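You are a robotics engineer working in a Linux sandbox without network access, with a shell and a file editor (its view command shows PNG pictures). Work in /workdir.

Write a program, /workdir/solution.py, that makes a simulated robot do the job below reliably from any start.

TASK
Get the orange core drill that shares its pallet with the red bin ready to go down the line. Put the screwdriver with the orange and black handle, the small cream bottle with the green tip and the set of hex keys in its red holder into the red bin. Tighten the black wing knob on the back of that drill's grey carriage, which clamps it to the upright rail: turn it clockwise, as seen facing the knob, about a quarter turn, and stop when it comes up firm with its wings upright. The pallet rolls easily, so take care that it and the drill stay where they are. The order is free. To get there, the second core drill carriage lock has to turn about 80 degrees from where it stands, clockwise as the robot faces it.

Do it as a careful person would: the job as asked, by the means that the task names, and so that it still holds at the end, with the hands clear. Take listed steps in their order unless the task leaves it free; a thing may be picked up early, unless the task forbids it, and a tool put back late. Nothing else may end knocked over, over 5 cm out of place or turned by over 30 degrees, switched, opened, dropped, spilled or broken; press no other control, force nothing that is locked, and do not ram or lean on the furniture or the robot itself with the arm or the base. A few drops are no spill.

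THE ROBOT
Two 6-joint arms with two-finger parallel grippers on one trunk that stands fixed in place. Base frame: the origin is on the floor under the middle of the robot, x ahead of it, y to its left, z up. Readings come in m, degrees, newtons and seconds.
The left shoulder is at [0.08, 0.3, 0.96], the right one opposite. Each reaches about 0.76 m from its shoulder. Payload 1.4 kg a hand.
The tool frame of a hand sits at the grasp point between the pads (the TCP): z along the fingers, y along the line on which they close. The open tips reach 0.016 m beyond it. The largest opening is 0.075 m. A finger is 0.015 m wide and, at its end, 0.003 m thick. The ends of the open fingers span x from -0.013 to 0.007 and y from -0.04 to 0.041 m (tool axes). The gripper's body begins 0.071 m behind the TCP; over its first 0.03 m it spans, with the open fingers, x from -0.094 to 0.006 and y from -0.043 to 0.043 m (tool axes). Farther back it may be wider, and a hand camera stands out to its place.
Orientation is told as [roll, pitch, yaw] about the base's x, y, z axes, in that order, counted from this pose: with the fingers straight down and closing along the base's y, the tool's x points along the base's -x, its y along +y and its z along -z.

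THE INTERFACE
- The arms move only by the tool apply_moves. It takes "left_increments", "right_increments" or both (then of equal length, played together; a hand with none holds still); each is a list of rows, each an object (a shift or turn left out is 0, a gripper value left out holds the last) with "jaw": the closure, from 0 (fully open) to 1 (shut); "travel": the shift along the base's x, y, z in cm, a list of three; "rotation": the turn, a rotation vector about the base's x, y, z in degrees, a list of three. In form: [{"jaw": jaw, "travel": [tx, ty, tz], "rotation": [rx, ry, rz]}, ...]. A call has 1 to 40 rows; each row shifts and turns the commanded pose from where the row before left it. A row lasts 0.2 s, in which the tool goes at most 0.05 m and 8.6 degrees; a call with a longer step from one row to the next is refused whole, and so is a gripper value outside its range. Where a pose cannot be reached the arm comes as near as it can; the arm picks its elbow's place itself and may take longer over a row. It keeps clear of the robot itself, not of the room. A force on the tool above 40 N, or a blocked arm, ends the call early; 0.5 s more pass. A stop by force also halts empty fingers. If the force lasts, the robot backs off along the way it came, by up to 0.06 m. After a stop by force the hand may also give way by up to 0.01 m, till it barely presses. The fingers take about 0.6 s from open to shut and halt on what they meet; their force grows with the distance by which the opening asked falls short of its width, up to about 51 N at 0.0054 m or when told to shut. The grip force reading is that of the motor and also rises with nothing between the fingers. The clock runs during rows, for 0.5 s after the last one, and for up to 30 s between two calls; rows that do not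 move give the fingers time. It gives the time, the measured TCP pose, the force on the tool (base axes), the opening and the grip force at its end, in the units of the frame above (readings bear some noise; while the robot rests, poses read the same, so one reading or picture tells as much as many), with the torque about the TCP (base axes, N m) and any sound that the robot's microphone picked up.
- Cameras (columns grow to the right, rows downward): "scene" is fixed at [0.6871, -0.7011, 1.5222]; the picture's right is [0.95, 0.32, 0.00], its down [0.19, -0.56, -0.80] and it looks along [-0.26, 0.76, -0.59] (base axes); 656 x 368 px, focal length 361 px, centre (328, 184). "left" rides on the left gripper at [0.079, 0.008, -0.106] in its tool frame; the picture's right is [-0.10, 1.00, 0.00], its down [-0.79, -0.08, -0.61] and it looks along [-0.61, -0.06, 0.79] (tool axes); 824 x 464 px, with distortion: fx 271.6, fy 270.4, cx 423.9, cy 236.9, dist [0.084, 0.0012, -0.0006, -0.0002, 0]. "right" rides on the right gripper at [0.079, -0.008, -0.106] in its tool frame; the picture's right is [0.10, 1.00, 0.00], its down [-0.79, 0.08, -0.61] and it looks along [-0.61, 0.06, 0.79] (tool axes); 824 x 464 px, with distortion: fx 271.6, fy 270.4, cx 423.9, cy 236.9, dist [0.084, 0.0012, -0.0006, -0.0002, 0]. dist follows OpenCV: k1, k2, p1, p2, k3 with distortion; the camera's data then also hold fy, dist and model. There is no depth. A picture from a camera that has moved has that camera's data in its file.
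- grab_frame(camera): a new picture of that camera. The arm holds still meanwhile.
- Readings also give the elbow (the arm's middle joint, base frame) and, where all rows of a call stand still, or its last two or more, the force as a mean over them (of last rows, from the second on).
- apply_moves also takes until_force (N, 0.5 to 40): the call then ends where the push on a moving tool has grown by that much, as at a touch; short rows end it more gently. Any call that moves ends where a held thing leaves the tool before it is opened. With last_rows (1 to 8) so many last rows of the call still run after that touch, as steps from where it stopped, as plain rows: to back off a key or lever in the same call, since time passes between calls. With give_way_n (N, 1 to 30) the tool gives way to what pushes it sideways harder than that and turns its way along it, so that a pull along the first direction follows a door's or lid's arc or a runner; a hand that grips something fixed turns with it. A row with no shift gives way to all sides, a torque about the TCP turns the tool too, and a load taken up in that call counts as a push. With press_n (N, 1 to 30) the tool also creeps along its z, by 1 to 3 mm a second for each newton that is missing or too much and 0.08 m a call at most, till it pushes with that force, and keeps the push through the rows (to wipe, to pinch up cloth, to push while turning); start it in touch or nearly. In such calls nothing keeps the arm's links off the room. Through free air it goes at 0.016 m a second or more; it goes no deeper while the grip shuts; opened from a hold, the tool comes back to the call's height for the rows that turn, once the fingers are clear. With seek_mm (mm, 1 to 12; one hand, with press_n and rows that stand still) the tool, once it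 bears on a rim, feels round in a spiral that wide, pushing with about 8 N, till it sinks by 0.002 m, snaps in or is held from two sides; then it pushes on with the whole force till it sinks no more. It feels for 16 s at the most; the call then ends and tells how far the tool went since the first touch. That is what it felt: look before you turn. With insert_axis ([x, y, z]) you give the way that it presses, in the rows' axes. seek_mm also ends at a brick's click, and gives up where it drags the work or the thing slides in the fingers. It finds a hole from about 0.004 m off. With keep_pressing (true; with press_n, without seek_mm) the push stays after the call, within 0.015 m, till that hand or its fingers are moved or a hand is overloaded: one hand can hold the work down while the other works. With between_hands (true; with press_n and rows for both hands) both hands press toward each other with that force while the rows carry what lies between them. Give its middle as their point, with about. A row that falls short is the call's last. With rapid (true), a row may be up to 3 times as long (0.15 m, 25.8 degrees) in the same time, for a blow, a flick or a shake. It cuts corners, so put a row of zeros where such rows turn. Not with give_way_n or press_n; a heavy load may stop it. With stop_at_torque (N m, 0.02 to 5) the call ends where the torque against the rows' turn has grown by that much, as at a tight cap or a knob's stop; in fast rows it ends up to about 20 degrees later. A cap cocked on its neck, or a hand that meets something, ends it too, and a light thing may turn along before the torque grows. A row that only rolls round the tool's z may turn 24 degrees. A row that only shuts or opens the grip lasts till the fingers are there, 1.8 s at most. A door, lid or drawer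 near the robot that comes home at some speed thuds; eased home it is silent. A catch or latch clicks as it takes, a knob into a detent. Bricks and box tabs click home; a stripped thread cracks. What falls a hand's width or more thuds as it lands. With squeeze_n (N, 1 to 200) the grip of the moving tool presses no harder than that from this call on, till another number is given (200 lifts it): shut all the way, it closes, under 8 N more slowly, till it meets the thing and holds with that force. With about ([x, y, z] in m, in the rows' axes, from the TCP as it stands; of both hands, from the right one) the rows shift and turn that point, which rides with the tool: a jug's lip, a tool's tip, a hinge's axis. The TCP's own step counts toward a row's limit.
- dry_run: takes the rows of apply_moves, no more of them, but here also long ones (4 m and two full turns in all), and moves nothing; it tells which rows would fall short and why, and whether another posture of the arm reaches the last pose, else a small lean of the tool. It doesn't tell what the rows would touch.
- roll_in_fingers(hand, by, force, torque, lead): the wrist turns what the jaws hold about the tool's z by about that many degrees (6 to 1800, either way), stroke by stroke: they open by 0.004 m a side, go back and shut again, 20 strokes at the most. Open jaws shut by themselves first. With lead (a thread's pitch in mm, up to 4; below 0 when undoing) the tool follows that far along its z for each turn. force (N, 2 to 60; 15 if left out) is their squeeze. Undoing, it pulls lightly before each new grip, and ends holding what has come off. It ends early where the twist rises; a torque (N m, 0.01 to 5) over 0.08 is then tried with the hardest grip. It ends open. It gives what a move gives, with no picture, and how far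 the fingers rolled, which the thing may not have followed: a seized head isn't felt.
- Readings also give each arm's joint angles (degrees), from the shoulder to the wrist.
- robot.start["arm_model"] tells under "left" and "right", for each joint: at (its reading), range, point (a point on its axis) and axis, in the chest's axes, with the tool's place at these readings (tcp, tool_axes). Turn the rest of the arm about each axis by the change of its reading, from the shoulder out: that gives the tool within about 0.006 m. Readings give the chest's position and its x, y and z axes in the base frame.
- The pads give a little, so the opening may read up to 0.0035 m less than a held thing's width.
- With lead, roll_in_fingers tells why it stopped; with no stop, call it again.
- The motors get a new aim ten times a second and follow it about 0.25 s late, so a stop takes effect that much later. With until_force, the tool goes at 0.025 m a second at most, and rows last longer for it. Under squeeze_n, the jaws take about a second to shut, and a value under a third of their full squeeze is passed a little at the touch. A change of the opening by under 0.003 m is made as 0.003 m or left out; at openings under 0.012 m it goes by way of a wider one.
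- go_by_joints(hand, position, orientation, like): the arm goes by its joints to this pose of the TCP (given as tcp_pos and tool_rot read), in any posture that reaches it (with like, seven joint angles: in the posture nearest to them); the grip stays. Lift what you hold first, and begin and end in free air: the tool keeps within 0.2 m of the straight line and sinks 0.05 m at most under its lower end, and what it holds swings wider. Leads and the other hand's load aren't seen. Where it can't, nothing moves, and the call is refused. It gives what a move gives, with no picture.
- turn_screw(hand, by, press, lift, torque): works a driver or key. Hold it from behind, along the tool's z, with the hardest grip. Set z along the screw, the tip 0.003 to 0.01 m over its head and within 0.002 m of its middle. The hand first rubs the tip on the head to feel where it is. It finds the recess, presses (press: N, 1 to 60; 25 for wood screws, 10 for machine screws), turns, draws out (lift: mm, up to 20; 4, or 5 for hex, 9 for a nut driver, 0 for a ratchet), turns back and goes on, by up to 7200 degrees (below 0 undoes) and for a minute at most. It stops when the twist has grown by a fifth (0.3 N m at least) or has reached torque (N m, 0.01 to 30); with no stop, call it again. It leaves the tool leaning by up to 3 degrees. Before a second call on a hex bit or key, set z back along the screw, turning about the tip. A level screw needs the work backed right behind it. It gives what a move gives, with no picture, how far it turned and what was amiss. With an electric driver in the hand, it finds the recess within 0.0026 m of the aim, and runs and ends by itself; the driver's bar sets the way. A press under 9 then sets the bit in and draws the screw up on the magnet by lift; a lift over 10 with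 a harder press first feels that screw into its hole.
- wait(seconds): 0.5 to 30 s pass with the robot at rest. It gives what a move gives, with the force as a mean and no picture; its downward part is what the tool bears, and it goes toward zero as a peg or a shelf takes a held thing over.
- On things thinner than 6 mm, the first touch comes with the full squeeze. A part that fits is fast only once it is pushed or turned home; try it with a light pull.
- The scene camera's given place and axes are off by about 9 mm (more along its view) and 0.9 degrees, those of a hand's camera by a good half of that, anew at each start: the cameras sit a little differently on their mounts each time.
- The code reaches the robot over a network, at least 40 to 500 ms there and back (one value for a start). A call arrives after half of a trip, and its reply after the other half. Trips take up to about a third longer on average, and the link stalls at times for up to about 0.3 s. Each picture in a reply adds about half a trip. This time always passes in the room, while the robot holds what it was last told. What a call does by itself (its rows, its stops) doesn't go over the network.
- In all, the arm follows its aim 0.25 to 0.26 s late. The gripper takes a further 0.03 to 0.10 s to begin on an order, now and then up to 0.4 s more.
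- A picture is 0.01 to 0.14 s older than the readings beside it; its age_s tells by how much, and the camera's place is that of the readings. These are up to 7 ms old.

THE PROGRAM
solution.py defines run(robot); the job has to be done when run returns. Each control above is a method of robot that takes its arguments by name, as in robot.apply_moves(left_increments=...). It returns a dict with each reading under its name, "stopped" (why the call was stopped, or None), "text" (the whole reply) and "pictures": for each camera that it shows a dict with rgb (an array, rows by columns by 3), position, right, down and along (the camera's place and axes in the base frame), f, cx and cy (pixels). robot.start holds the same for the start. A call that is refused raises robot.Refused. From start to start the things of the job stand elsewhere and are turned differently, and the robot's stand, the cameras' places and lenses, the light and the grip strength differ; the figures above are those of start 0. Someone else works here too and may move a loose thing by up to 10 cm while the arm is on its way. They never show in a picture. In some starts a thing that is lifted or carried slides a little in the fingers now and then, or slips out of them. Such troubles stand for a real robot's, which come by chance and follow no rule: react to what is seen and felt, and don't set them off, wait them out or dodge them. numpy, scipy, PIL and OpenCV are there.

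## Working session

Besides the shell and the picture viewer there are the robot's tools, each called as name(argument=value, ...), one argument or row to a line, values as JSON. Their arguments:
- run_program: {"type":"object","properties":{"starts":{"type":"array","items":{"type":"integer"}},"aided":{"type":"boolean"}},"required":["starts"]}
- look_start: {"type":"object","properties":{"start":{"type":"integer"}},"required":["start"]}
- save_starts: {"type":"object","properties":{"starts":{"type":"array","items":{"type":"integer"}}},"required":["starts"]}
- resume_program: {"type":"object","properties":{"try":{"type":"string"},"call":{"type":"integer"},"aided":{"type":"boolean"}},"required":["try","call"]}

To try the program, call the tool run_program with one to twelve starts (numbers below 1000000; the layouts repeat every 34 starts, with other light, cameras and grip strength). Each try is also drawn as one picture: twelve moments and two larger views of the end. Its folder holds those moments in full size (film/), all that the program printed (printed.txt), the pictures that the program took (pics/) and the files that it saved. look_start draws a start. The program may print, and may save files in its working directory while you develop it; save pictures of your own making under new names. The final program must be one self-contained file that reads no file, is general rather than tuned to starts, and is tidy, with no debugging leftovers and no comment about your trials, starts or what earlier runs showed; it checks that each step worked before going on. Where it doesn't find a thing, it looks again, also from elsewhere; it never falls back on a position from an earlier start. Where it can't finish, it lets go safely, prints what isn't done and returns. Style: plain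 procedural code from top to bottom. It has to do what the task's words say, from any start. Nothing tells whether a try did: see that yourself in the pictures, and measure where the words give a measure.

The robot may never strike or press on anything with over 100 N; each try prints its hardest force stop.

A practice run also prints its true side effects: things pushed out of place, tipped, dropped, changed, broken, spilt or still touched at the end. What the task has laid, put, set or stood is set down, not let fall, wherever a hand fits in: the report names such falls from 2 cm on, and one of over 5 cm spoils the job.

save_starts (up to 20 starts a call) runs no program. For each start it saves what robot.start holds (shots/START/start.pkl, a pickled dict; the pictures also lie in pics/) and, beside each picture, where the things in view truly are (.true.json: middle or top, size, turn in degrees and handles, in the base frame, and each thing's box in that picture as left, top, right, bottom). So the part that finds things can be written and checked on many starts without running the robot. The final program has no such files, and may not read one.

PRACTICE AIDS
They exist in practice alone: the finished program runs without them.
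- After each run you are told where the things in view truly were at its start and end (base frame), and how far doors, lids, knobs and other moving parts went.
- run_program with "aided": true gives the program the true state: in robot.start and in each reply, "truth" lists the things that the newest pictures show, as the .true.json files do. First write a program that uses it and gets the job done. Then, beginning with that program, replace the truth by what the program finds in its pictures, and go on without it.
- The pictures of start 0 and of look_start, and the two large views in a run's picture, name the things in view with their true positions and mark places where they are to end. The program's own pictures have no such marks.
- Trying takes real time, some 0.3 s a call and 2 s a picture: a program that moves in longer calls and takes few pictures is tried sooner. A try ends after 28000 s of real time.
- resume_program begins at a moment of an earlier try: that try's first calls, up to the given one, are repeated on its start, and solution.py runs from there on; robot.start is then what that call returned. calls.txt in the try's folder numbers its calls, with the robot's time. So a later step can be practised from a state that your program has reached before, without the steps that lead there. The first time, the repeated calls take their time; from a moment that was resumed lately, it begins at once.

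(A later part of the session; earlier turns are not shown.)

```bash
cd /workdir && cat src/30_pictures.py src/35_finding.py
```

```text
# ---------------------------------------------------------------- pictures and calibration

STRIDE = 2
CELL = 0.002
MAT_GRID = np.stack(np.meshgrid(np.arange(0.3, 1.0, CELL), np.arange(-0.44, 0.4, CELL), MAT_Z,
                                indexing="ij"), -1)[:, :, 0]
PALM_CORNERS = np.array([[x, y, z] for x in (-0.09, 0.006) for y in (-0.045, 0.045) for z in (-0.06, -0.13)])
# Each colour's range of hue, and its least saturation and value.
HUES = ((RED, -20, 11, 0.33, 0.14), (RED, -20, 11, 0.55, 0.055), (ORANGE, 11, 44, 0.27, 0.25),
        (YELLOW, 44, 72, 0.3, 0.45), (GREEN, 95, 149, 0.42, 0.16), (TEAL, 149, 185, 0.42, 0.2),
        (BLUE, 195, 240, 0.3, 0.5))


def blur(image, sigma):
    return cv2.GaussianBlur(image, (0, 0), sigma)


def grown(mask, by):
    return cv2.dilate(mask.astype(np.uint8), np.ones((2 * by + 1,) * 2, np.uint8)) > 0


def pixels(view, points):
    """The columns and rows at which points of the camera's frame show."""
    fx, fy, cx, cy, k1, k2, p1, p2 = view.lens
    depth = np.maximum(points[..., 2], 0.001)
    x, y = points[..., 0] / depth, points[..., 1] / depth
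    r2 = np.minimum(x * x + y * y, 9)
    stretch = 1 + (k1 + k2 * r2) * r2 + 2 * p1 * y + 2 * p2 * x
    return fx * (x * stretch + p2 * r2) + cx, fy * (y * stretch + p1 * r2) + cy


@cache
def ray_grid(lens, shape):
    """The directions in the camera's frame of every STRIDE-th pixel, as columns."""
    fx, fy, cx, cy, *distortion = lens
    grid = np.float32(np.mgrid[:shape[0]:STRIDE, :shape[1]:STRIDE][::-1].reshape(2, -1).T)
    matrix = np.array([[fx, 0, cx], [0, fy, cy], [0, 0, 1]])
    flat = cv2.undistortPoints(grid[:, None], matrix, np.array(distortion))
    return np.float32([*flat[:, 0].T, np.ones(len(flat))])


def silhouette(view, pose, points):
    """The pixels covered by a convex body, given by its points and their frame in the camera's."""
    points = placed(pose, points)
    points = points[points[:, 2] > 0.3 * norm(points, axis=1)]
    mask = np.zeros(view.shape, np.uint8)
    if len(points):
        cv2.fillConvexPoly(mask, cv2.convexHull(np.int32(pixels(view, points)).T.copy()), 1)
    return mask > 0


def classify(rgb, mat_colour):
    """Each pixel's colour; greys count by how much brighter or more creamy they are than the mat."""
    hue, saturation, value = cv2.split(cv2.cvtColor(blur(rgb, 0.6), cv2.COLOR_RGB2HSV))
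    red, green, blue = cv2.split(blur(rgb, 1.5) * mat_colour.mean() / mat_colour)
    colours = np.digitize(value, np.r_[0.055, 1.4 * mat_colour.max() + np.array([0.06, 0.22])]).astype(np.uint8)
    colours[np.minimum(red, green) - blue > 0.035 * (value + 0.15)] = PALE
    for colour, first, last, least_saturation, least_value in HUES:
        colours[((hue - first) % 360 < last - first) & (saturation > least_saturation)
                & (value > least_value)] = colour
    return colours


def read_camera(picture):
    axes = Rotation.from_matrix(np.transpose([picture["right"], picture["down"], picture["along"]]))
    return frame(picture["position"], axes.as_matrix())


def add_view(job, hand, picture):
    """Keeps a picture: its colours, with the fingers masked, and the pixels that may be bare mat."""
    rgb, mount = np.float32(picture["rgb"]) / 255, job.mount[hand]
    lens = [picture[key] for key in ("f", "fy", "cx", "cy")] + list(picture["dist"][:4])
    view = SimpleNamespace(hand=hand, joints=joints_for(hand, NO_FLAWS, read_camera(picture) @ inv(mount)),
                           play=np.zeros(6), lens=tuple(map(float, lens)), shape=rgb.shape[:2], links=[])
    view.camera = camera_pose(job, view, np.r_[job.fit[hand], view.play])
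    tool = inv(nudged(mount, job.flaws[hand][6:12]))
    parts = [*np.split(finger_points(job.opening[hand]), 2), PALM_CORNERS]
    fingers = grown(np.any([silhouette(view, tool, part) for part in parts], 0), 6 if job.calibrated else 14)
    smooth = blur(rgb, 1)
    view.shade = np.log(smooth.mean(2) + 0.04)
    edges = np.hypot(cv2.Sobel(view.shade, -1, 1, 0), cv2.Sobel(view.shade, -1, 0, 1)) / 8
    colourful = np.ptp(smooth, axis=2) > 0.3 * (smooth.max(2) + 0.08)
    view.bare = ~grown(colourful | (edges > 0.09) | (smooth.mean(2) > 0.67) | fingers, 3)
    mat = view.bare & silhouette(view, inv(view.camera), MAT_GRID[50:250:5, ::5].reshape(-1, 3))
    if mat.sum() > 3000:
        job.mat_colour[hand] = np.median(smooth[mat], axis=0) + 0.001
    view.colours = np.where(fingers, UNSEEN, classify(rgb, job.mat_colour[hand]))[::STRIDE, ::STRIDE].ravel()
    view.ways = ray_grid(view.lens, view.shape)
    job.views.append(view)
    return view


def camera_pose(job, view, fit):
    """Where a view's camera was, given its arm's flaws and its own play in units of their sizes."""
    flaws = fit[..., :18] * FLAW_SIZE
    tool = tool_pose(view.hand, flaws, view.joints + fit[..., 18:] * PLAY_SIZE)
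    return tool @ nudged(job.mount[view.hand], flaws[..., 6:12])


def mat_texture(view):
    """The mat's mottling as seen from straight above."""
    columns, rows = np.float32(pixels(view, placed(inv(view.camera), MAT_GRID)))
    steep = unit(MAT_GRID - view.camera[:3, 3])[..., 2] < -0.3
    valid = np.float32((cv2.remap(np.float32(view.bare), columns, rows, cv2.INTER_LINEAR) > 0.99) & steep)
    shade = cv2.remap(view.shade, columns, rows, cv2.INTER_LINEAR) * valid
    fine, coarse = (blur(shade, sigma) / (blur(valid, sigma) + 1e-6) for sigma in (1, 4))
    mottle = (fine - coarse) * valid
    mottle /= np.sqrt(blur(mottle**2, 6) / (blur(valid, 6) + 1e-6) + 0.004**2)
    return SimpleNamespace(mottle=np.clip(mottle, -2.5, 2.5), valid=valid, camera=view.camera)


def match_textures(one, other, reach, half=12):
    """The same spots of the mat in each of two cameras' frames, or None where too few agree."""
    side = 2 * half + 1
    shared = cv2.blur(one.valid * other.valid, (side, side))
    padded = np.pad(other.mottle, reach)
    pairs = []
    for i, j in np.argwhere(shared[half:-half:half, half:-half:half] > 0.6) * half:
        likeness = cv2.matchTemplate(padded[i:i + side + 2 * reach, j:j + side + 2 * reach],
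                                     one.mottle[i:i + side, j:j + side], cv2.TM_CCORR)
        peak = np.array(np.unravel_index(likeness.argmax(), likeness.shape))
        is_clear = likeness.max() > 0.45 * side**2 * shared[i + half, j + half]
        if is_clear and 0 < min(peak) <= max(peak) < 2 * reach:
            before, after = (likeness[tuple(peak[:, None] + step * np.eye(2, dtype=int))] for step in (-1, 1))
            shift = peak - reach + (after - before) / (4 * likeness.max() - 2 * after - 2 * before + 1e-6)
            pairs.append(np.array([i, j]) + half + [0 * shift, shift])
    if len(pairs) < 10:
        return None
    pairs = np.stack(pairs, 1)
    agree = cv2.findHomography(pairs[0], pairs[1], cv2.RANSAC, 1.0)[1]
    if agree is None or agree.sum() < max(10, 0.3 * len(agree)):
        return None
    spots = MAT_GRID[0, 0] + np.pad(pairs[:, agree[:, 0] > 0] * CELL, ((0, 0), (0, 0), (0, 1)))
    return placed(inv(one.camera), spots[0]), placed(inv(other.camera), spots[1])


def link_view(job, index, reach, most):
    """Ties a view to the earlier ones that share most of the mat with it."""
    view = job.views[index]
    view.texture, view.links = mat_texture(view), []
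    shared = [(other.texture.valid * view.texture.valid).sum() for other in job.views[:index]]
    for earlier in np.argsort(shared)[::-1][:most]:
        spots = match_textures(view.texture, job.views[earlier].texture, reach)
        if spots is not None:
            view.links.append((earlier, *spots))


def on_mat(camera, directions):
    """Where a camera's rays meet the mat, and how that changes as the camera is nudged."""
    way = directions @ camera[:3, :3].T
    way = way * (MAT_Z - camera[2, 3]) / way[:, 2:]
    by_shift = np.eye(2, 3) - (way[:, :2] / way[:, 2:])[:, :, None] * Z
    return camera[:2, 3] + way[:, :2], np.concatenate([by_shift, np.cross(way[:, None], by_shift)], -1)


def calibrate(job, rounds):
    """Fits the arms' flaws and each view's play so that all views agree about the mat."""
    fit = np.concatenate([job.fit[hand] for hand in HANDS] + [view.play for view in job.views])
    slots = [np.r_[np.arange(18) + 18 * list(HANDS).index(view.hand), np.arange(6) + 36 + 6 * i]
             for i, view in enumerate(job.views)]
    for _ in range(rounds):
        cameras = np.array([camera_pose(job, view, fit[slot] + 0.01 * np.eye(25, 24, -1))
                            for view, slot in zip(job.views, slots)])
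        slopes = difference(cameras[:, 1:], cameras[:, :1]) / 0.01
        curvature, gradient = np.eye(len(fit)), fit.copy()
        for a, view in enumerate(job.views):
            for b, spots_a, spots_b in view.links:
                (at_a, by_a), (at_b, by_b) = on_mat(cameras[a, 0], spots_a), on_mat(cameras[b, 0], spots_b)
                error, slope = at_a - at_b, np.concatenate([by_a, -by_b], -1)
                # Errors count relative to the cameras' height, or the fit would shrink the scene.
                slope[:, :, [2, 8]] -= error[:, :, None] / (cameras[[a, b], 0, 2, 3] - MAT_Z).sum()
                size = norm(error, axis=1)
                weighted = slope * (0.15 / (max(0.001, np.median(size))**2 + size**2))[:, None, None]
                chain = np.zeros((12, len(fit)))
                chain[:6, slots[a]], chain[6:, slots[b]] = slopes[a].T, slopes[b].T
                curvature += chain.T @ np.tensordot(weighted, slope, ([0, 1], [0, 1])) @ chain
                gradient += np.tensordot(error, weighted) @ chain
        fit -= np.linalg.solve(curvature, gradient)
    for view, slot in zip(job.views, slots):
        job.fit[view.hand], view.play = fit[slot[:18]], fit[slot[18:]]
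        job.flaws[view.hand] = job.fit[view.hand] * FLAW_SIZE + np.pad(view.play * PLAY_SIZE, (0, 12))
        view.camera = camera_pose(job, view, fit[slot])
# ---------------------------------------------------------------- finding things

STIFFNESS = 40.0
GOOD_AGREEMENT = 0.3
AMPLE_SUPPORT = 2000

# How well a colour is explained by the paint that a ray meets anyway, and what is gained by another paint
# in front of that. Clutter comes in all colours, so a match counts for little there, but never against.
EXPLAINED = np.maximum(AGREEMENT, 0)
EXPLAINED[PLASTIC] = np.maximum(AGREEMENT[PLASTIC], -0.5)
GAIN = AGREEMENT[:, None] - EXPLAINED
GAIN[:, CLUTTER] = np.maximum(GAIN[:, CLUTTER], np.minimum(AGREEMENT, 0))
GAIN[PLAIN] = 0


def glimpse(job, view, name):
    """A view's rays, each with its colour, and with the depth and paint of what else it meets.

    For the glossy knob, dark is what is much darker or else brighter than the carriage around it.
    """
    eye, ways = view.camera[:3, 3], np.float32(view.camera[:3, :3]) @ view.ways
    colours, depth = view.colours, np.full(len(view.colours), np.inf, np.float32)
    ahead = eye[0] + ways[0] * (eye[2] - MAT_Z) / np.maximum(-ways[2], 1e-6)
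    behind = np.where((ways[2] < 0) & (ahead > 0.37) & (ahead < 1.05) | (name == "knob"), PLAIN, CLUTTER)
    if name == "knob":
        away = (job.pose["drill"][:3, 3] + KNOB_HEIGHT * Z - eye) @ view.camera[:3, 2]
        levels = np.uint8(75 * view.shade + 245)
        around = cv2.medianBlur(levels, int(0.025 * view.lens[0] / max(away, 0.1)) * 2 + 1)
        darker = (np.float32(around) - levels)[::STRIDE, ::STRIDE].ravel() / 75
        colours = np.select([colours == UNSEEN, darker > 0.5, darker > 0.2, darker > -0.15],
                            [UNSEEN, DARK, GREY, PALE], DARK)
    for other in sorted(job.pose.keys() - job.lost - {name, "knob"}) if name != "knob" else ():
        its_depth, its_paint = cast(THINGS[other].parts, job.pose[other], eye, ways)
        behind, depth = np.where(its_depth < depth, its_paint, behind), np.minimum(depth, its_depth)
    return SimpleNamespace(view=view, eye=eye, ways=ways, colours=colours, depth=depth, behind=behind)


def narrowed(sight, name, pose, margin, count=1500):
    """Some of a sight's rays that pass near a thing, each standing for the same area on it, in mm^2."""
    parts = [part for part in THINGS[name].parts if part.paint > CLUTTER]
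    depth = cast(parts, pose, sight.eye, sight.ways, margin)[0] + margin
    near = np.flatnonzero((depth < sight.depth + margin) & (sight.colours != UNSEEN))
    spacing = 1000 * STRIDE * np.maximum(depth[near], 0.04) / sight.view.lens[0]
    areas = spacing**2 / norm(sight.ways[:, near], axis=0)
    if len(near):
        near = near[np.searchsorted(np.cumsum(areas), np.linspace(0, 0.9999, count) * areas.sum())]
    return SimpleNamespace(eye=sight.eye, ways=sight.ways[:, near], colours=sight.colours[near],
                           depth=sight.depth[near], behind=sight.behind[near], unit=areas.sum() / count)


def shown_paint(sight, name, poses):
    """The paint that each ray would show with the thing at each pose."""
    depth, paint = cast(THINGS[name].parts, poses, sight.eye, sight.ways)
    return np.where((depth < sight.depth + 0.004) & (paint > CLUTTER), paint, PLAIN)


def support(sights, name, poses):
    """The area that speaks for each pose of a thing, less that which speaks against it."""
    return sum(sight.unit * GAIN[shown_paint(sight, name, poses), sight.behind, sight.colours].sum(-1)
               for sight in sights)


def shows_cue(sight, name, most_explained):
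    """Which rays have a thing's telling colour, and not from what else they meet."""
    return (np.isin(sight.colours, THINGS[name].cue[1])
            & (EXPLAINED[sight.behind, sight.colours] < most_explained))


def judge(sights, name, pose):
    """The area of a thing that should show, its mean agreement, and whether its telling colour is there."""
    cue_paint = THINGS[name].cue[0]
    area, agreement, asked, told = sum((sight.unit * np.array([
        np.isin(paint, (PLAIN, RUBBER), invert=True), AGREEMENT[paint, sight.colours], paint == cue_paint,
        (paint == cue_paint) & shows_cue(sight, name, 0.8)]).sum(1)
        for sight in sights for paint in [shown_paint(sight, name, pose)]), np.full(4, 1e-6))
    return SimpleNamespace(area=area, agreement=agreement / area, telling=told > max(60, 0.2 * asked))


def refine(sights, name, pose, nudges, rounds=12, count=60):
    """The best supported pose near this one, by mixing the given likely nudges."""
    def ranked(steps):
        poses = nudged(pose, steps @ nudges)
        sunk = np.maximum(MAT_Z - underside(name, poses), 0) / 0.001
        return steps[np.argsort(STIFFNESS * ((steps**2).sum(1) + sunk**2) - support(sights, name, poses))]
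    mean, spread = np.zeros(len(nudges)), np.eye(len(nudges))
    for _ in range(rounds):
        best = ranked(rng.multivariate_normal(mean, spread, count))[:count // 5]
        spread = 0.3 * spread + 0.7 * (best - mean).T @ (best - mean) / len(best)
        mean = best.mean(0)
    return nudged(pose, ranked(np.array([mean, 0 * mean]))[0] @ nudges)


def freedom(job, name, pose):
    """The ways in which a thing may be off its pose, as rows of likely nudges."""
    shifts, turns = 0.003 * np.array([X, Y]), 2 * DEG * np.array([Z])
    if name == job.held:
        # Between the pads a thing can only slide downward and pivot.
        across = tool_now(job, job.holder)[:3, 1]
        down = unit(across * across[2] - Z)
        shifts, turns = np.array([0.005 * down, 0.001 * np.cross(down, across)]), 2.5 * DEG * across[None]
    elif name == "knob":
        shifts, turns = 0.003 * np.eye(3), 8 * DEG * pose[:3, :1].T
    elif name == "drill":
        turns = turns / 10
    elif name != "bin" and over_bin(job, pose):
        shifts, turns = 0.003 * np.eye(3), 2.5 * DEG * np.eye(3)
    elif pose[2, 0] > 0.7:
        turns = turns[:0]
    return np.vstack([np.pad(shifts, ((0, 0), (0, 3))), np.pad(turns, ((0, 0), (3, 0)))])


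def is_likely_place(job, name, poses):
    """The right drill is the one near the bin, and the things to put away are on its pallet."""
    if name == "bin":
        middle, half = (0.62, 0), (0.3, 0.45)
    elif name == "drill":
        middle, half = (0.62, job.pose["bin"][1, 3]), (0.3, 0.33)
    else:
        middle, half = job.pose["drill"][:2, 3] + (-0.12, -0.018), (0.27, 0.32)
    return np.all(np.abs(body_of(name, poses)[..., :2] - middle) < half, axis=-1)


def guesses(job, name, sights, count=4000):
    """Poses at rest on the pallet that put a point of the thing's telling paint on a pixel of its colour."""
    if name == "knob":
        expected = job.pose.get("knob", job.pose["drill"] @ frame(KNOB_HEIGHT * Z))
        return nudged(expected, rng.normal(size=(count, 6)) * [0.012, 0.007, 0.003, 15 * DEG, 0, 0])
    thing, (points, paints) = THINGS[name], surface(name, 0.01)
    marks, poses = points[paints == thing.cue[0]], [np.zeros((0, 4, 4))]
    heights = MAT_Z - extent(name, np.array(thing.rests))[0][:, 2]
    swivel = 2 * DEG if name == "drill" else np.pi
    for sight in sights:
        cues = np.flatnonzero(shows_cue(sight, name, 0.5) & (sight.ways[2] < 0))
        if len(cues):
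            ways = sight.ways[:, rng.choice(cues, 8 * count // len(sights))].T
            rest = rng.integers(len(heights), size=len(ways))
            axes = about(Z, rng.uniform(-swivel, swivel, len(ways))) @ np.array(thing.rests)[rest]
            mark = np.einsum("nij,nj->ni", axes, rng.choice(marks, len(ways)))
            reach = (heights[rest] + mark[:, 2] - sight.eye[2]) / ways[:, 2]
            tried = frame(sight.eye + ways * reach[:, None] - mark, axes)
            poses.append(tried[(reach > 0.03) & is_likely_place(job, name, tried)][:count // len(sights)])
    return np.concatenate(poses)


def rough_support(sights, name, poses):
    """A quick stand-in for support, from a few points of the thing."""
    points, paints = surface(name, 0.004 if name != "drill" else 0.02)
    few = rng.choice(np.flatnonzero(paints > CLUTTER), 100)
    total = np.zeros(len(poses))
    for sight in sights:
        seen = placed(np.float32(inv(sight.view.camera) @ poses), np.float32(0.95 * points[few]))
        (columns, rows), (height, width) = pixels(sight.view, seen), sight.view.shape
        inside = (columns > 0) & (columns < width - STRIDE) & (rows > 0) & (rows < height - STRIDE)
        ray = (np.int32(rows / STRIDE + 0.5) * (width // STRIDE) + np.int32(columns / STRIDE + 0.5)) * inside
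        gains = GAIN[paints[few], sight.behind[ray], sight.colours[ray]]
        total += (gains * (inside & (seen[..., 2] < sight.depth[ray] + 0.01))).sum(1)
    return total


def turned_over(name, pose):
    """All the ways in which a thing could rest with its body where this pose has it."""
    poses = np.array([at_rest(name, pose, about(Z, half_turn) @ rest)
                      for rest in THINGS[name].rests for half_turn in (0, np.pi)])
    poses[:, :2, 3] += (body_of(name, pose) - body_of(name, poses))[:, :2]
    return poses


def examine(job, name, sights, pose):
    """The best pose near a guess, its support, and whether it looks like the thing."""
    for boldness in (4, 1.5):
        near = [narrowed(sight, name, pose, 0.006 * boldness, 3000 // len(sights)) for sight in sights]
        pose = refine(near, name, pose, boldness * freedom(job, name, pose), 10)
    verdict = judge(near, name, pose)
    fits = verdict.telling and verdict.agreement > GOOD_AGREEMENT and is_likely_place(job, name, pose)
    return SimpleNamespace(pose=pose, support=support(near, name, pose), fits=fits)


def search(job, name, views):
    """Seeks a thing all over the pallet in these views; whether it was found."""
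    sights = [glimpse(job, view, name) for view in views]
    poses, found = guesses(job, name, sights), []
    scores = rough_support(sights, name, poses)
    while np.any(np.isfinite(scores)) and len(found) < 4:
        pose = poses[scores.argmax()]
        close = norm(body_of(name, poses) - body_of(name, pose), axis=1) < 0.03
        parallel = np.abs(poses[:, :3, 0] @ pose[:3, 0]) > 0.8
        scores[close & parallel] = -np.inf
        found.append(examine(job, name, sights, pose))
    was_put_in = name in TO_PUT_AWAY and name in job.pose and down_in_bin(job, name)
    if was_put_in:
        found.append(examine(job, name, sights, job.pose[name]))
    if found and name in TO_PUT_AWAY:
        likeliest = max(found, key=lambda find: find.support)
        found += [examine(job, name, sights, pose) for pose in turned_over(name, likeliest.pose)]
    found = [find for find in found if find.fits and find.support > 0]
    if was_put_in:
        # Unless it plainly shows elsewhere, it is covered by the others or shows only red on red.
        found.append(SimpleNamespace(pose=job.pose[name], support=AMPLE_SUPPORT))
    if found:
        job.pose[name] = max(found, key=lambda find: find.support).pose
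        job.lost.discard(name)
    return bool(found)


def follow(job, name, view):
    """Whether a new view shows a thing about where it was; if it has been moved or is gone, it is lost."""
    pose = job.pose[name]
    near = [narrowed(glimpse(job, view, name), name, pose, 0.025, 2500)]
    area = judge(near, name, pose).area
    if area < (120 if name == "knob" else 200):
        return False
    best = refine(near, name, pose, freedom(job, name, pose))
    shifted = refine(near, name, best, 4 * freedom(job, name, pose))
    if (support(near, name, shifted) > support(near, name, best) + 120 + 0.04 * area
            and judge(near, name, shifted).agreement > judge(near, name, best).agreement + 0.04):
        best = shifted
    verdict = judge(near, name, best)
    fits = verdict.agreement > GOOD_AGREEMENT and verdict.area > area / 2
    moved = displacement(name, best, pose) > (0.025 if over_bin(job, pose) else 0.015)
    doubtful = moved or not (fits or verdict.telling)
    # A thing that is doubted time and again is just hard to see from here.
    if doubtful and area > 500 and name != job.held and job.doubts[name] < 4:
        job.doubts[name] += 1
        job.lost.add(name)
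    elif fits:
        job.pose[name] = best
    return fits and name not in job.lost


def displacement(name, new, old):
    """How far a thing's ends lie from where they were."""
    ends = np.outer([end[0] for end in extent(name, np.eye(3))], X)
    return norm(placed(new, ends) - placed(old, ends), axis=1).max()
```

```bash
cd /workdir && cat src/40_planning.py
```

```text
# ---------------------------------------------------------------- choosing grips and spots

# A grip and a spot are each made from six choices between -1 and 1, and rated by a cost: about 1
# for each margin that is just ample, and UNUSABLE or more where one is too small.
UNUSABLE = 100
RELAY_COST = 2.5
HOVER = 0.09
RELEASE_GAP = 0.006
TRUNK = (frame([0.02, 0, 0.87]), (0.12, 0.42, 0.04), False)
WHERE_THINGS_MAY_BE = (frame([0.65, 0, MAT_Z]), (0.3, 0.5, 0.125), False)
WHERE_DRILLS_MAY_BE = (frame([0.86, 0, 1.1]), (0.3, 1.0, 0.5), False)
# The part of the pallet that things may be put on, about the drill's origin.
FREE_MIDDLE, FREE_HALF = np.array([-0.04, -0.01]), np.array([0.22, 0.3])


def other_hand(hand):
    return "left" if hand == "right" else "right"


def tool_now(job, hand):
    return tool_pose(hand, job.flaws[hand], job.joints[hand])


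def obstacles(job, hand, without=(), into_bin=False):
    """The solids that a hand has to keep clear of; the other arm counts as parked."""
    other = other_hand(hand)
    elbow, _, tool = arm_frames(other, job.flaws[other], mirrored(other, PARKED))
    boxes = [TRUNK, (tool @ frame([-0.01, 0, -0.125]), (0.125, 0.055, 0.145), False),
             (elbow @ frame([-0.04, 0, 0.12], STANDING), (0.19, 0.06, 0.06), True)]
    for name in job.pose.keys() - job.lost - {job.held, *without}:
        if name != "bin":
            boxes += solids(name, job.pose[name])
        else:
            boxes += solids(name, job.pose[name])[1:] if into_bin else [(job.pose[name], BIN_SIZE / 2, False)]
    return boxes + [WHERE_DRILLS_MAY_BE] * ("drill" in job.lost)


def tightness(margin, ample, least):
    """The cost of having only this margin."""
    too_small = UNUSABLE + 20 * (least - margin) / ample
    return np.where(margin > least, (ample / np.maximum(margin, least))**2, too_small)


def joint_cost(joints):
    margin = np.minimum(joints - LOWEST, HIGHEST - joints) * [1, 1, 0.35, 1, 1, 1]
    return tightness(margin.min(-1), 7 * DEG, 2.5 * DEG)


def arm_clearance(job, hand, joints, opening, boxes):
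    """How near the arm comes to the solids or the mat; the fingers may come close to the mat."""
    points = arm_points(hand, job.flaws[hand], joints, opening)
    over_mat = points[..., 2] - MAT_Z + np.where(ARM_RADII > 0, -0.004, 0.012)
    return (np.minimum(distance(points, boxes), over_mat) - ARM_RADII).min(-1)


def raised(tool, height):
    """The tool lifted, at first in the plane of its pads so that they slide off what is between them."""
    across = tool[..., :3, 1]
    return frame(Z * height - across * across[..., 2:] * np.minimum(height, 0.03)) @ tool


def visit_cost(job, hand, tools, openings, boxes, cost, tries):
    """The given costs plus that of coming down to each tool pose; only the most hopeful are tried."""
    low = joints_for(hand, job.flaws[hand], tools)
    high = joints_for(hand, job.flaws[hand], raised(tools, HOVER))
    cost = cost + np.maximum(joint_cost(low), joint_cost(high))
    tried = np.argsort(cost + rng.uniform(0, 4, len(cost)))[:tries]
    room = np.minimum(arm_clearance(job, hand, low[tried], openings[tried], boxes),
                      arm_clearance(job, hand, high[tried], openings[tried], boxes) - 0.006)
    short = norm((tool_pose(hand, job.flaws[hand], low[tried]) - tools[tried])[:, :3, 3], axis=1)
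    total = np.full(len(cost), np.inf)
    total[tried] = cost[tried] + tightness(room, 0.008, 0.002) + short / 0.0003
    return total


def any_choices(count):
    return rng.uniform(-1, 1, (count, 6))


def subset(options, index):
    return SimpleNamespace(**{key: values[index] for key, values in vars(options).items()})


def fittest(options, count):
    """The cheapest options, with a little chance mixed in for variety."""
    return subset(options, np.argsort(options.cost + rng.uniform(0, 2, len(options.cost)))[:count])


def polish(rate, choices, costs, generations=14):
    """The cheapest row of choices that breeding from the best of these comes to, and its cost."""
    for _ in range(generations):
        best = np.argsort(costs)[:20]
        parents = choices[rng.choice(best, (3, 120))]
        noise = rng.normal(size=parents[0].shape) * (rng.random(parents[0].shape) < 0.4)
        children = np.clip(parents[0] + (parents[1] - parents[2]) * rng.uniform(-1, 0.7, (120, 1)).clip(0)
                           + noise * 0.3 * 0.05**rng.random((120, 1)), -1, 1)
        choices, costs = np.r_[choices[best], children], np.r_[costs[best], rate(children)]
    return choices[[costs.argmin()]], costs.min()


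def seated(name, in_hand):
    """Where a thing lies in the tool's frame once the shutting fingers have squared and centred it."""
    axis = in_hand[..., :3, 0]
    along = -(in_hand[..., :3, 3] * axis).sum(-1, keepdims=True)
    pinched = (in_hand[..., :3, 3] + along * axis) * [1, 0, 1]
    square = unit(axis * [1, 0, 1])
    axes = swing(axis, square) @ in_hand[..., :3, :3]
    if name == "hex keys":
        roll = np.arctan2(axes[..., 1, 2], axes[..., 1, 1])
        axes = axes @ about(X, (roll + np.pi / 4) % (np.pi / 2) - np.pi / 4)
    return frame(pinched - along * square, axes)


def make_grips(name, pose, choices):
    """Ways to grip a thing that lies so: its pose in the tool's frame, its width and the opening."""
    along, tilt, side, skew, lean, gap = choices.T
    axis, standing = pose[:3, 0], pose[2, 0] > 0.7
    along, tilt = np.interp(along, (-1, 1), THINGS[name].span), (10 + 62 * tilt) * DEG
    skew, lean = DEG * np.array([45 * skew**3, 30 * lean**3]) * (not standing)
    heading = heading_of(pose)
    axes = (about(Z, np.pi * side if standing else heading + np.pi * (side > 0) + skew)
            @ about(X, lean) @ about(Y, np.pi - tilt))
    low, high = extent(name, (swing(axis, Z) if standing else about(Z, -heading)) @ pose[:3, :3])
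    width = np.full(len(choices), high[1] - low[1])
    opening = np.minimum(width + 0.026 + 0.013 * gap, FULL_OPENING)
    tools = frame(pose[:3, 3] + np.outer(along, axis) + 0.003 * axes[..., 0], axes)
    rise = np.maximum(underside(name, pose) + 0.003 - placed(tools, finger_points(opening))[..., 2].min(-1), 0)
    tools, own = raised(tools, rise[:, None]), solids(name, pose)
    room = np.minimum(distance(placed(tools, finger_points(opening)), own).min(-1),
                      (distance(placed(tools, PALM[:, :3]), own) - PALM[:, 3]).min(-1))
    awry = (skew / (14 * DEG))**2 + (lean / THINGS[name].lean)**2
    cost = tightness(room, 0.007, 0.003) + awry + (rise / 0.009)**4 + (tilt / (80 * DEG))**2 + choices[:, 0]**2
    return SimpleNamespace(choices=choices, grip=inv(tools) @ pose, width=width, opening=opening, awry=awry,
                           cost=cost)


def make_picks(job, hand, name, choices, without=()):
    """Grips on a thing where it lies, with the cost of taking it so included."""
    pose = job.pose[name]
    grips, boxes = make_grips(name, pose, choices), obstacles(job, hand, [name, *without], over_bin(job, pose))
    grips.cost = visit_cost(job, hand, pose @ inv(grips.grip), grips.opening, boxes, grips.cost, 1000)
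    return grips


def make_spots(job, name, goal, choices):
    """Poses in which to let a thing go, in the bin or on the pallet, at rest or very near it."""
    yaw, pitch, roll, drop = choices[:, 2:].T
    lying = goal.rest[2, 0] < 0.7
    tipped = about(Y, 20 * DEG * pitch**3 * lying) @ about(X, 25 * DEG * roll**3 * lying)
    axes = about(Z, 1.1 * np.pi * yaw) @ tipped @ goal.rest
    low, high = extent(name, axes)
    height = 0.0015 - low[:, 2] + 0.035 * np.maximum(drop, 0)**2 * (lying and goal.into_bin)
    slack = (BIN_ROOM if goal.into_bin else FREE_HALF) - (high - low)[:, :2] / 2
    off = choices[:, :2] * np.maximum(slack - 0.004, 0)
    floor = (job.pose["bin"] @ frame((BIN_WALL - BIN_SIZE[2] / 2) * Z) if goal.into_bin
             else job.pose["drill"] @ frame([*FREE_MIDDLE, 0]))
    poses = floor @ frame(np.c_[off - (high + low)[:, :2] / 2, height], axes)
    fall = height + extent(name, goal.rest)[0][2]
    cost = (fall / 0.009)**2 + 8 * (fall > 0.017) + (name == "bottle" and lying) * 6
    if goal.into_bin:
        cost += tightness((slack - np.abs(off)).min(-1), 0.009, 0.002)
        for other in (job.pose.keys() & TO_PUT_AWAY) - {name}:
            # A lying thing may come to rest on another.
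            sunk = frame(-0.009 * Z * lying) @ job.pose[other]
            cost += tightness(gap_between(name, poses, other, sunk), 0.005, 0.001) if over_bin(job, sunk) else 0
    else:
        room = distance(placed(poses, OUTLINE[name]), obstacles(job, "left", [name])).min(-1)
        cost += tightness(room, 0.02, 0.01) + (fall / 0.006)**2 + goal.outlook(poses)
    return SimpleNamespace(choices=choices, pose=poses, cost=cost)


def gap_between(name, poses, other, its_pose):
    """How near a thing at each pose comes to another."""
    return np.minimum(distance(placed(poses, OUTLINE[name]), solids(other, its_pose)).min(-1),
                      distance(placed(inv(poses) @ its_pose, OUTLINE[other]), solids(name, frame())).min(-1))


def move_cost(job, hand, name, goal, grips, spots, tries=1500):
    """The cost of each grip and spot, and of setting the thing down so."""
    cost = grips.cost + spots.cost + 3 * goal.into_bin * grips.awry
    return visit_cost(job, hand, spots.pose @ inv(seated(name, grips.grip)), grips.width + 2 * RELEASE_GAP,
                      obstacles(job, hand, [name], goal.into_bin), cost, tries)


def pairs_of(grips, spots, count=12000):
    return rng.integers(len(grips.cost), size=count), rng.integers(len(spots.cost), size=count)


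def best_move(job, name, picks, goal):
    """The cheapest hand, grip and spot that get a thing to a goal."""
    plans, spots = [], fittest(make_spots(job, name, goal, any_choices(4000)), 800)
    for hand, grips in picks.items():
        i, j = pairs_of(grips, spots)
        choices, cost = polish(
            lambda rows: move_cost(job, hand, name, goal, make_picks(job, hand, name, rows[:, :6]),
                                   make_spots(job, name, goal, rows[:, 6:])),
            np.c_[grips.choices[i], spots.choices[j]],
            move_cost(job, hand, name, goal, subset(grips, i), subset(spots, j)))
        grip = subset(make_grips(name, job.pose[name], choices[:, :6]), 0)
        spot = make_spots(job, name, goal, choices[:, 6:]).pose[0]
        plans.append(SimpleNamespace(
            name=name, hand=hand, goal=goal, grip=grip.grip, width=grip.width, opening=grip.opening, cost=cost,
            choices=choices[0, 6:], spot=spot, release=spot @ inv(seated(name, grip.grip)), blocked=[]))
    return cheapest(plans)


def cheapest(plans):
    return min(plans, key=lambda plan: plan.cost, default=SimpleNamespace(cost=np.inf))


def possible_picks(job, name, without=()):
    """For each hand that can take a thing, its best grips."""
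    picks = {}
    for hand in HANDS:
        grips = make_picks(job, hand, name, any_choices(4000), without)
        if grips.cost.min() > 12:
            choices, _ = polish(lambda rows: make_picks(job, hand, name, rows, without).cost,
                                grips.choices, grips.cost, 30)
            noise = 0.1 * any_choices(600) * np.linspace(0, 1, 600)[:, None]
            grips = make_picks(job, hand, name, np.clip(choices + noise, -1, 1), without)
        if grips.cost.min() < UNUSABLE:
            picks[hand] = fittest(grips, min(400, (grips.cost < UNUSABLE).sum()))
    return picks


def resting(name, pose):
    """The ways to set a thing down that now lies so: its axes, with its length along x or upright."""
    axes = about(Z, -heading_of(pose)) @ pose[:3, :3]
    flat = max(ON_ANY_SIDE, key=lambda rest: (rest * axes).sum())
    if name != "hex keys":
        flat = swing(axes[:, 0], X) @ axes
    return [STANDING] * (name == "bottle") + [flat] * int(axes[2, 0] < 0.7)


def bin_goal(rest):
    return SimpleNamespace(into_bin=True, rest=rest)


def pallet_goal(rest, outlook=lambda poses: 0):
    """A place on the pallet; the outlook is the cost of going on from each pose."""
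    return SimpleNamespace(into_bin=False, rest=rest, outlook=outlook)


def relay_goal(job, name, rest):
    """A place on the pallet from which the thing is easy to get into the bin, or else nearer to it."""
    inside = fittest(make_spots(job, name, bin_goal(rest), any_choices(4000)), 800)
    spots = fittest(make_spots(job, name, pallet_goal(rest), any_choices(1500) * [1, 1, 1, 0, 0, 0]), 500)
    onward = np.full(len(spots.cost), np.inf)
    for hand in HANDS:
        grips = fittest(make_grips(name, frame(axes=rest), any_choices(1500)), 800)
        i, j = pairs_of(grips, inside)
        grips = subset(grips, i)
        grips.cost = move_cost(job, hand, name, bin_goal(rest), grips, subset(inside, j))
        grips = fittest(grips, 40)
        i, j = pairs_of(grips, spots)
        np.minimum.at(onward, j, visit_cost(job, hand, spots.pose[j] @ inv(grips.grip)[i], grips.opening[i],
                                            obstacles(job, hand, [name]), grips.cost[i], 3000))

    def outlook(poses):
        off = sum((((poses[:, None] - spots.pose)[..., :2, column] / scale)**2).sum(-1)
                  for column, scale in ((0, 0.2), (3, 0.025)))
        to_bin = norm((poses - job.pose["bin"])[:, :2, 3], axis=1)
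        return np.minimum((0.7 * onward + off).min(1), 30 + 50 * to_bin)
    return pallet_goal(rest, outlook)


def aside_goal(job, name, away_from):
    """A place on the pallet well away from another thing, and toward the bin."""
    def outlook(poses):
        away = distance(poses[:, :3, 3], solids(away_from, job.pose[away_from]))
        near_bin = distance(poses[:, :3, 3], solids("bin", job.pose["bin"]))
        return tightness(away, 0.12, 0.06) + tightness(near_bin, 0.05, 0.02) + 5 * near_bin
    return pallet_goal(resting(name, job.pose[name])[0], outlook)


def plan_toward_bin(job, name, picks):
    """The best way to put a thing into the bin, or else to a spot from which that can be done."""
    rests = resting(name, job.pose[name])
    direct = cheapest([best_move(job, name, picks, bin_goal(rest)) for rest in rests])
    reluctance = RELAY_COST * (1 + 2 * job.relays[name])
    if direct.cost < 7 + reluctance or not picks:
        return direct
    relay = best_move(job, name, picks, relay_goal(job, name, rests[0]))
    return relay if relay.cost + reluctance < direct.cost else direct


def least_cost(picks):
    return min([grips.cost.min() for grips in picks.values()], default=UNUSABLE)


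def plan_to_make_room(job, name, pick_cost, others):
    """A way to put aside another thing that makes this one hard to take, or None."""
    for other in others:
        if job.relays[other] < 3 and least_cost(possible_picks(job, name, [other])) < pick_cost - 5:
            aside = best_move(job, other, possible_picks(job, other), aside_goal(job, other, name))
            if aside.cost < min(pick_cost + 3, 25):
                return aside
    return None


def plan_next(job, to_do):
    """The next thing to move, and how. The long screwdriver goes in first and the tall bottle last."""
    for name in to_do:
        picks = possible_picks(job, name)
        others = [other for other in to_do if other != name and least_cost(picks) > 8]
        plan = plan_to_make_room(job, name, least_cost(picks), others) or plan_toward_bin(job, name, picks)
        if plan.cost < UNUSABLE:
            return plan
    raise Setback("no way to move the next thing was found")


def refit_spot(job, plan, goal):
    """Fits the plan's spot anew to how the thing now lies in the fingers; whether there is a usable one."""
    boxes = obstacles(job, plan.hand, [plan.name], goal.into_bin)

    def rate(rows):
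        spots = make_spots(job, plan.name, goal, rows)
        change = difference(spots.pose, plan.spot)
        cost = spots.cost + np.minimum(((change / np.repeat([0.03, 0.4], 3))**2).sum(1), 5)
        for spot in plan.blocked:
            cost += 8 * (norm((spots.pose - spot)[:, :2, 3], axis=1) < 0.025)
        openings = np.full(len(rows), plan.width + 2 * RELEASE_GAP)
        return visit_cost(job, plan.hand, spots.pose @ inv(job.grip), openings, boxes, cost, 600)
    choices = np.r_[[plan.choices], any_choices(2500)]
    choices, plan.cost = polish(rate, choices, rate(choices))
    if plan.cost < UNUSABLE:
        plan.goal, plan.choices, plan.spot = goal, choices[0], make_spots(job, plan.name, goal, choices).pose[0]
        plan.release = plan.spot @ inv(job.grip)
    return plan.cost < UNUSABLE
```

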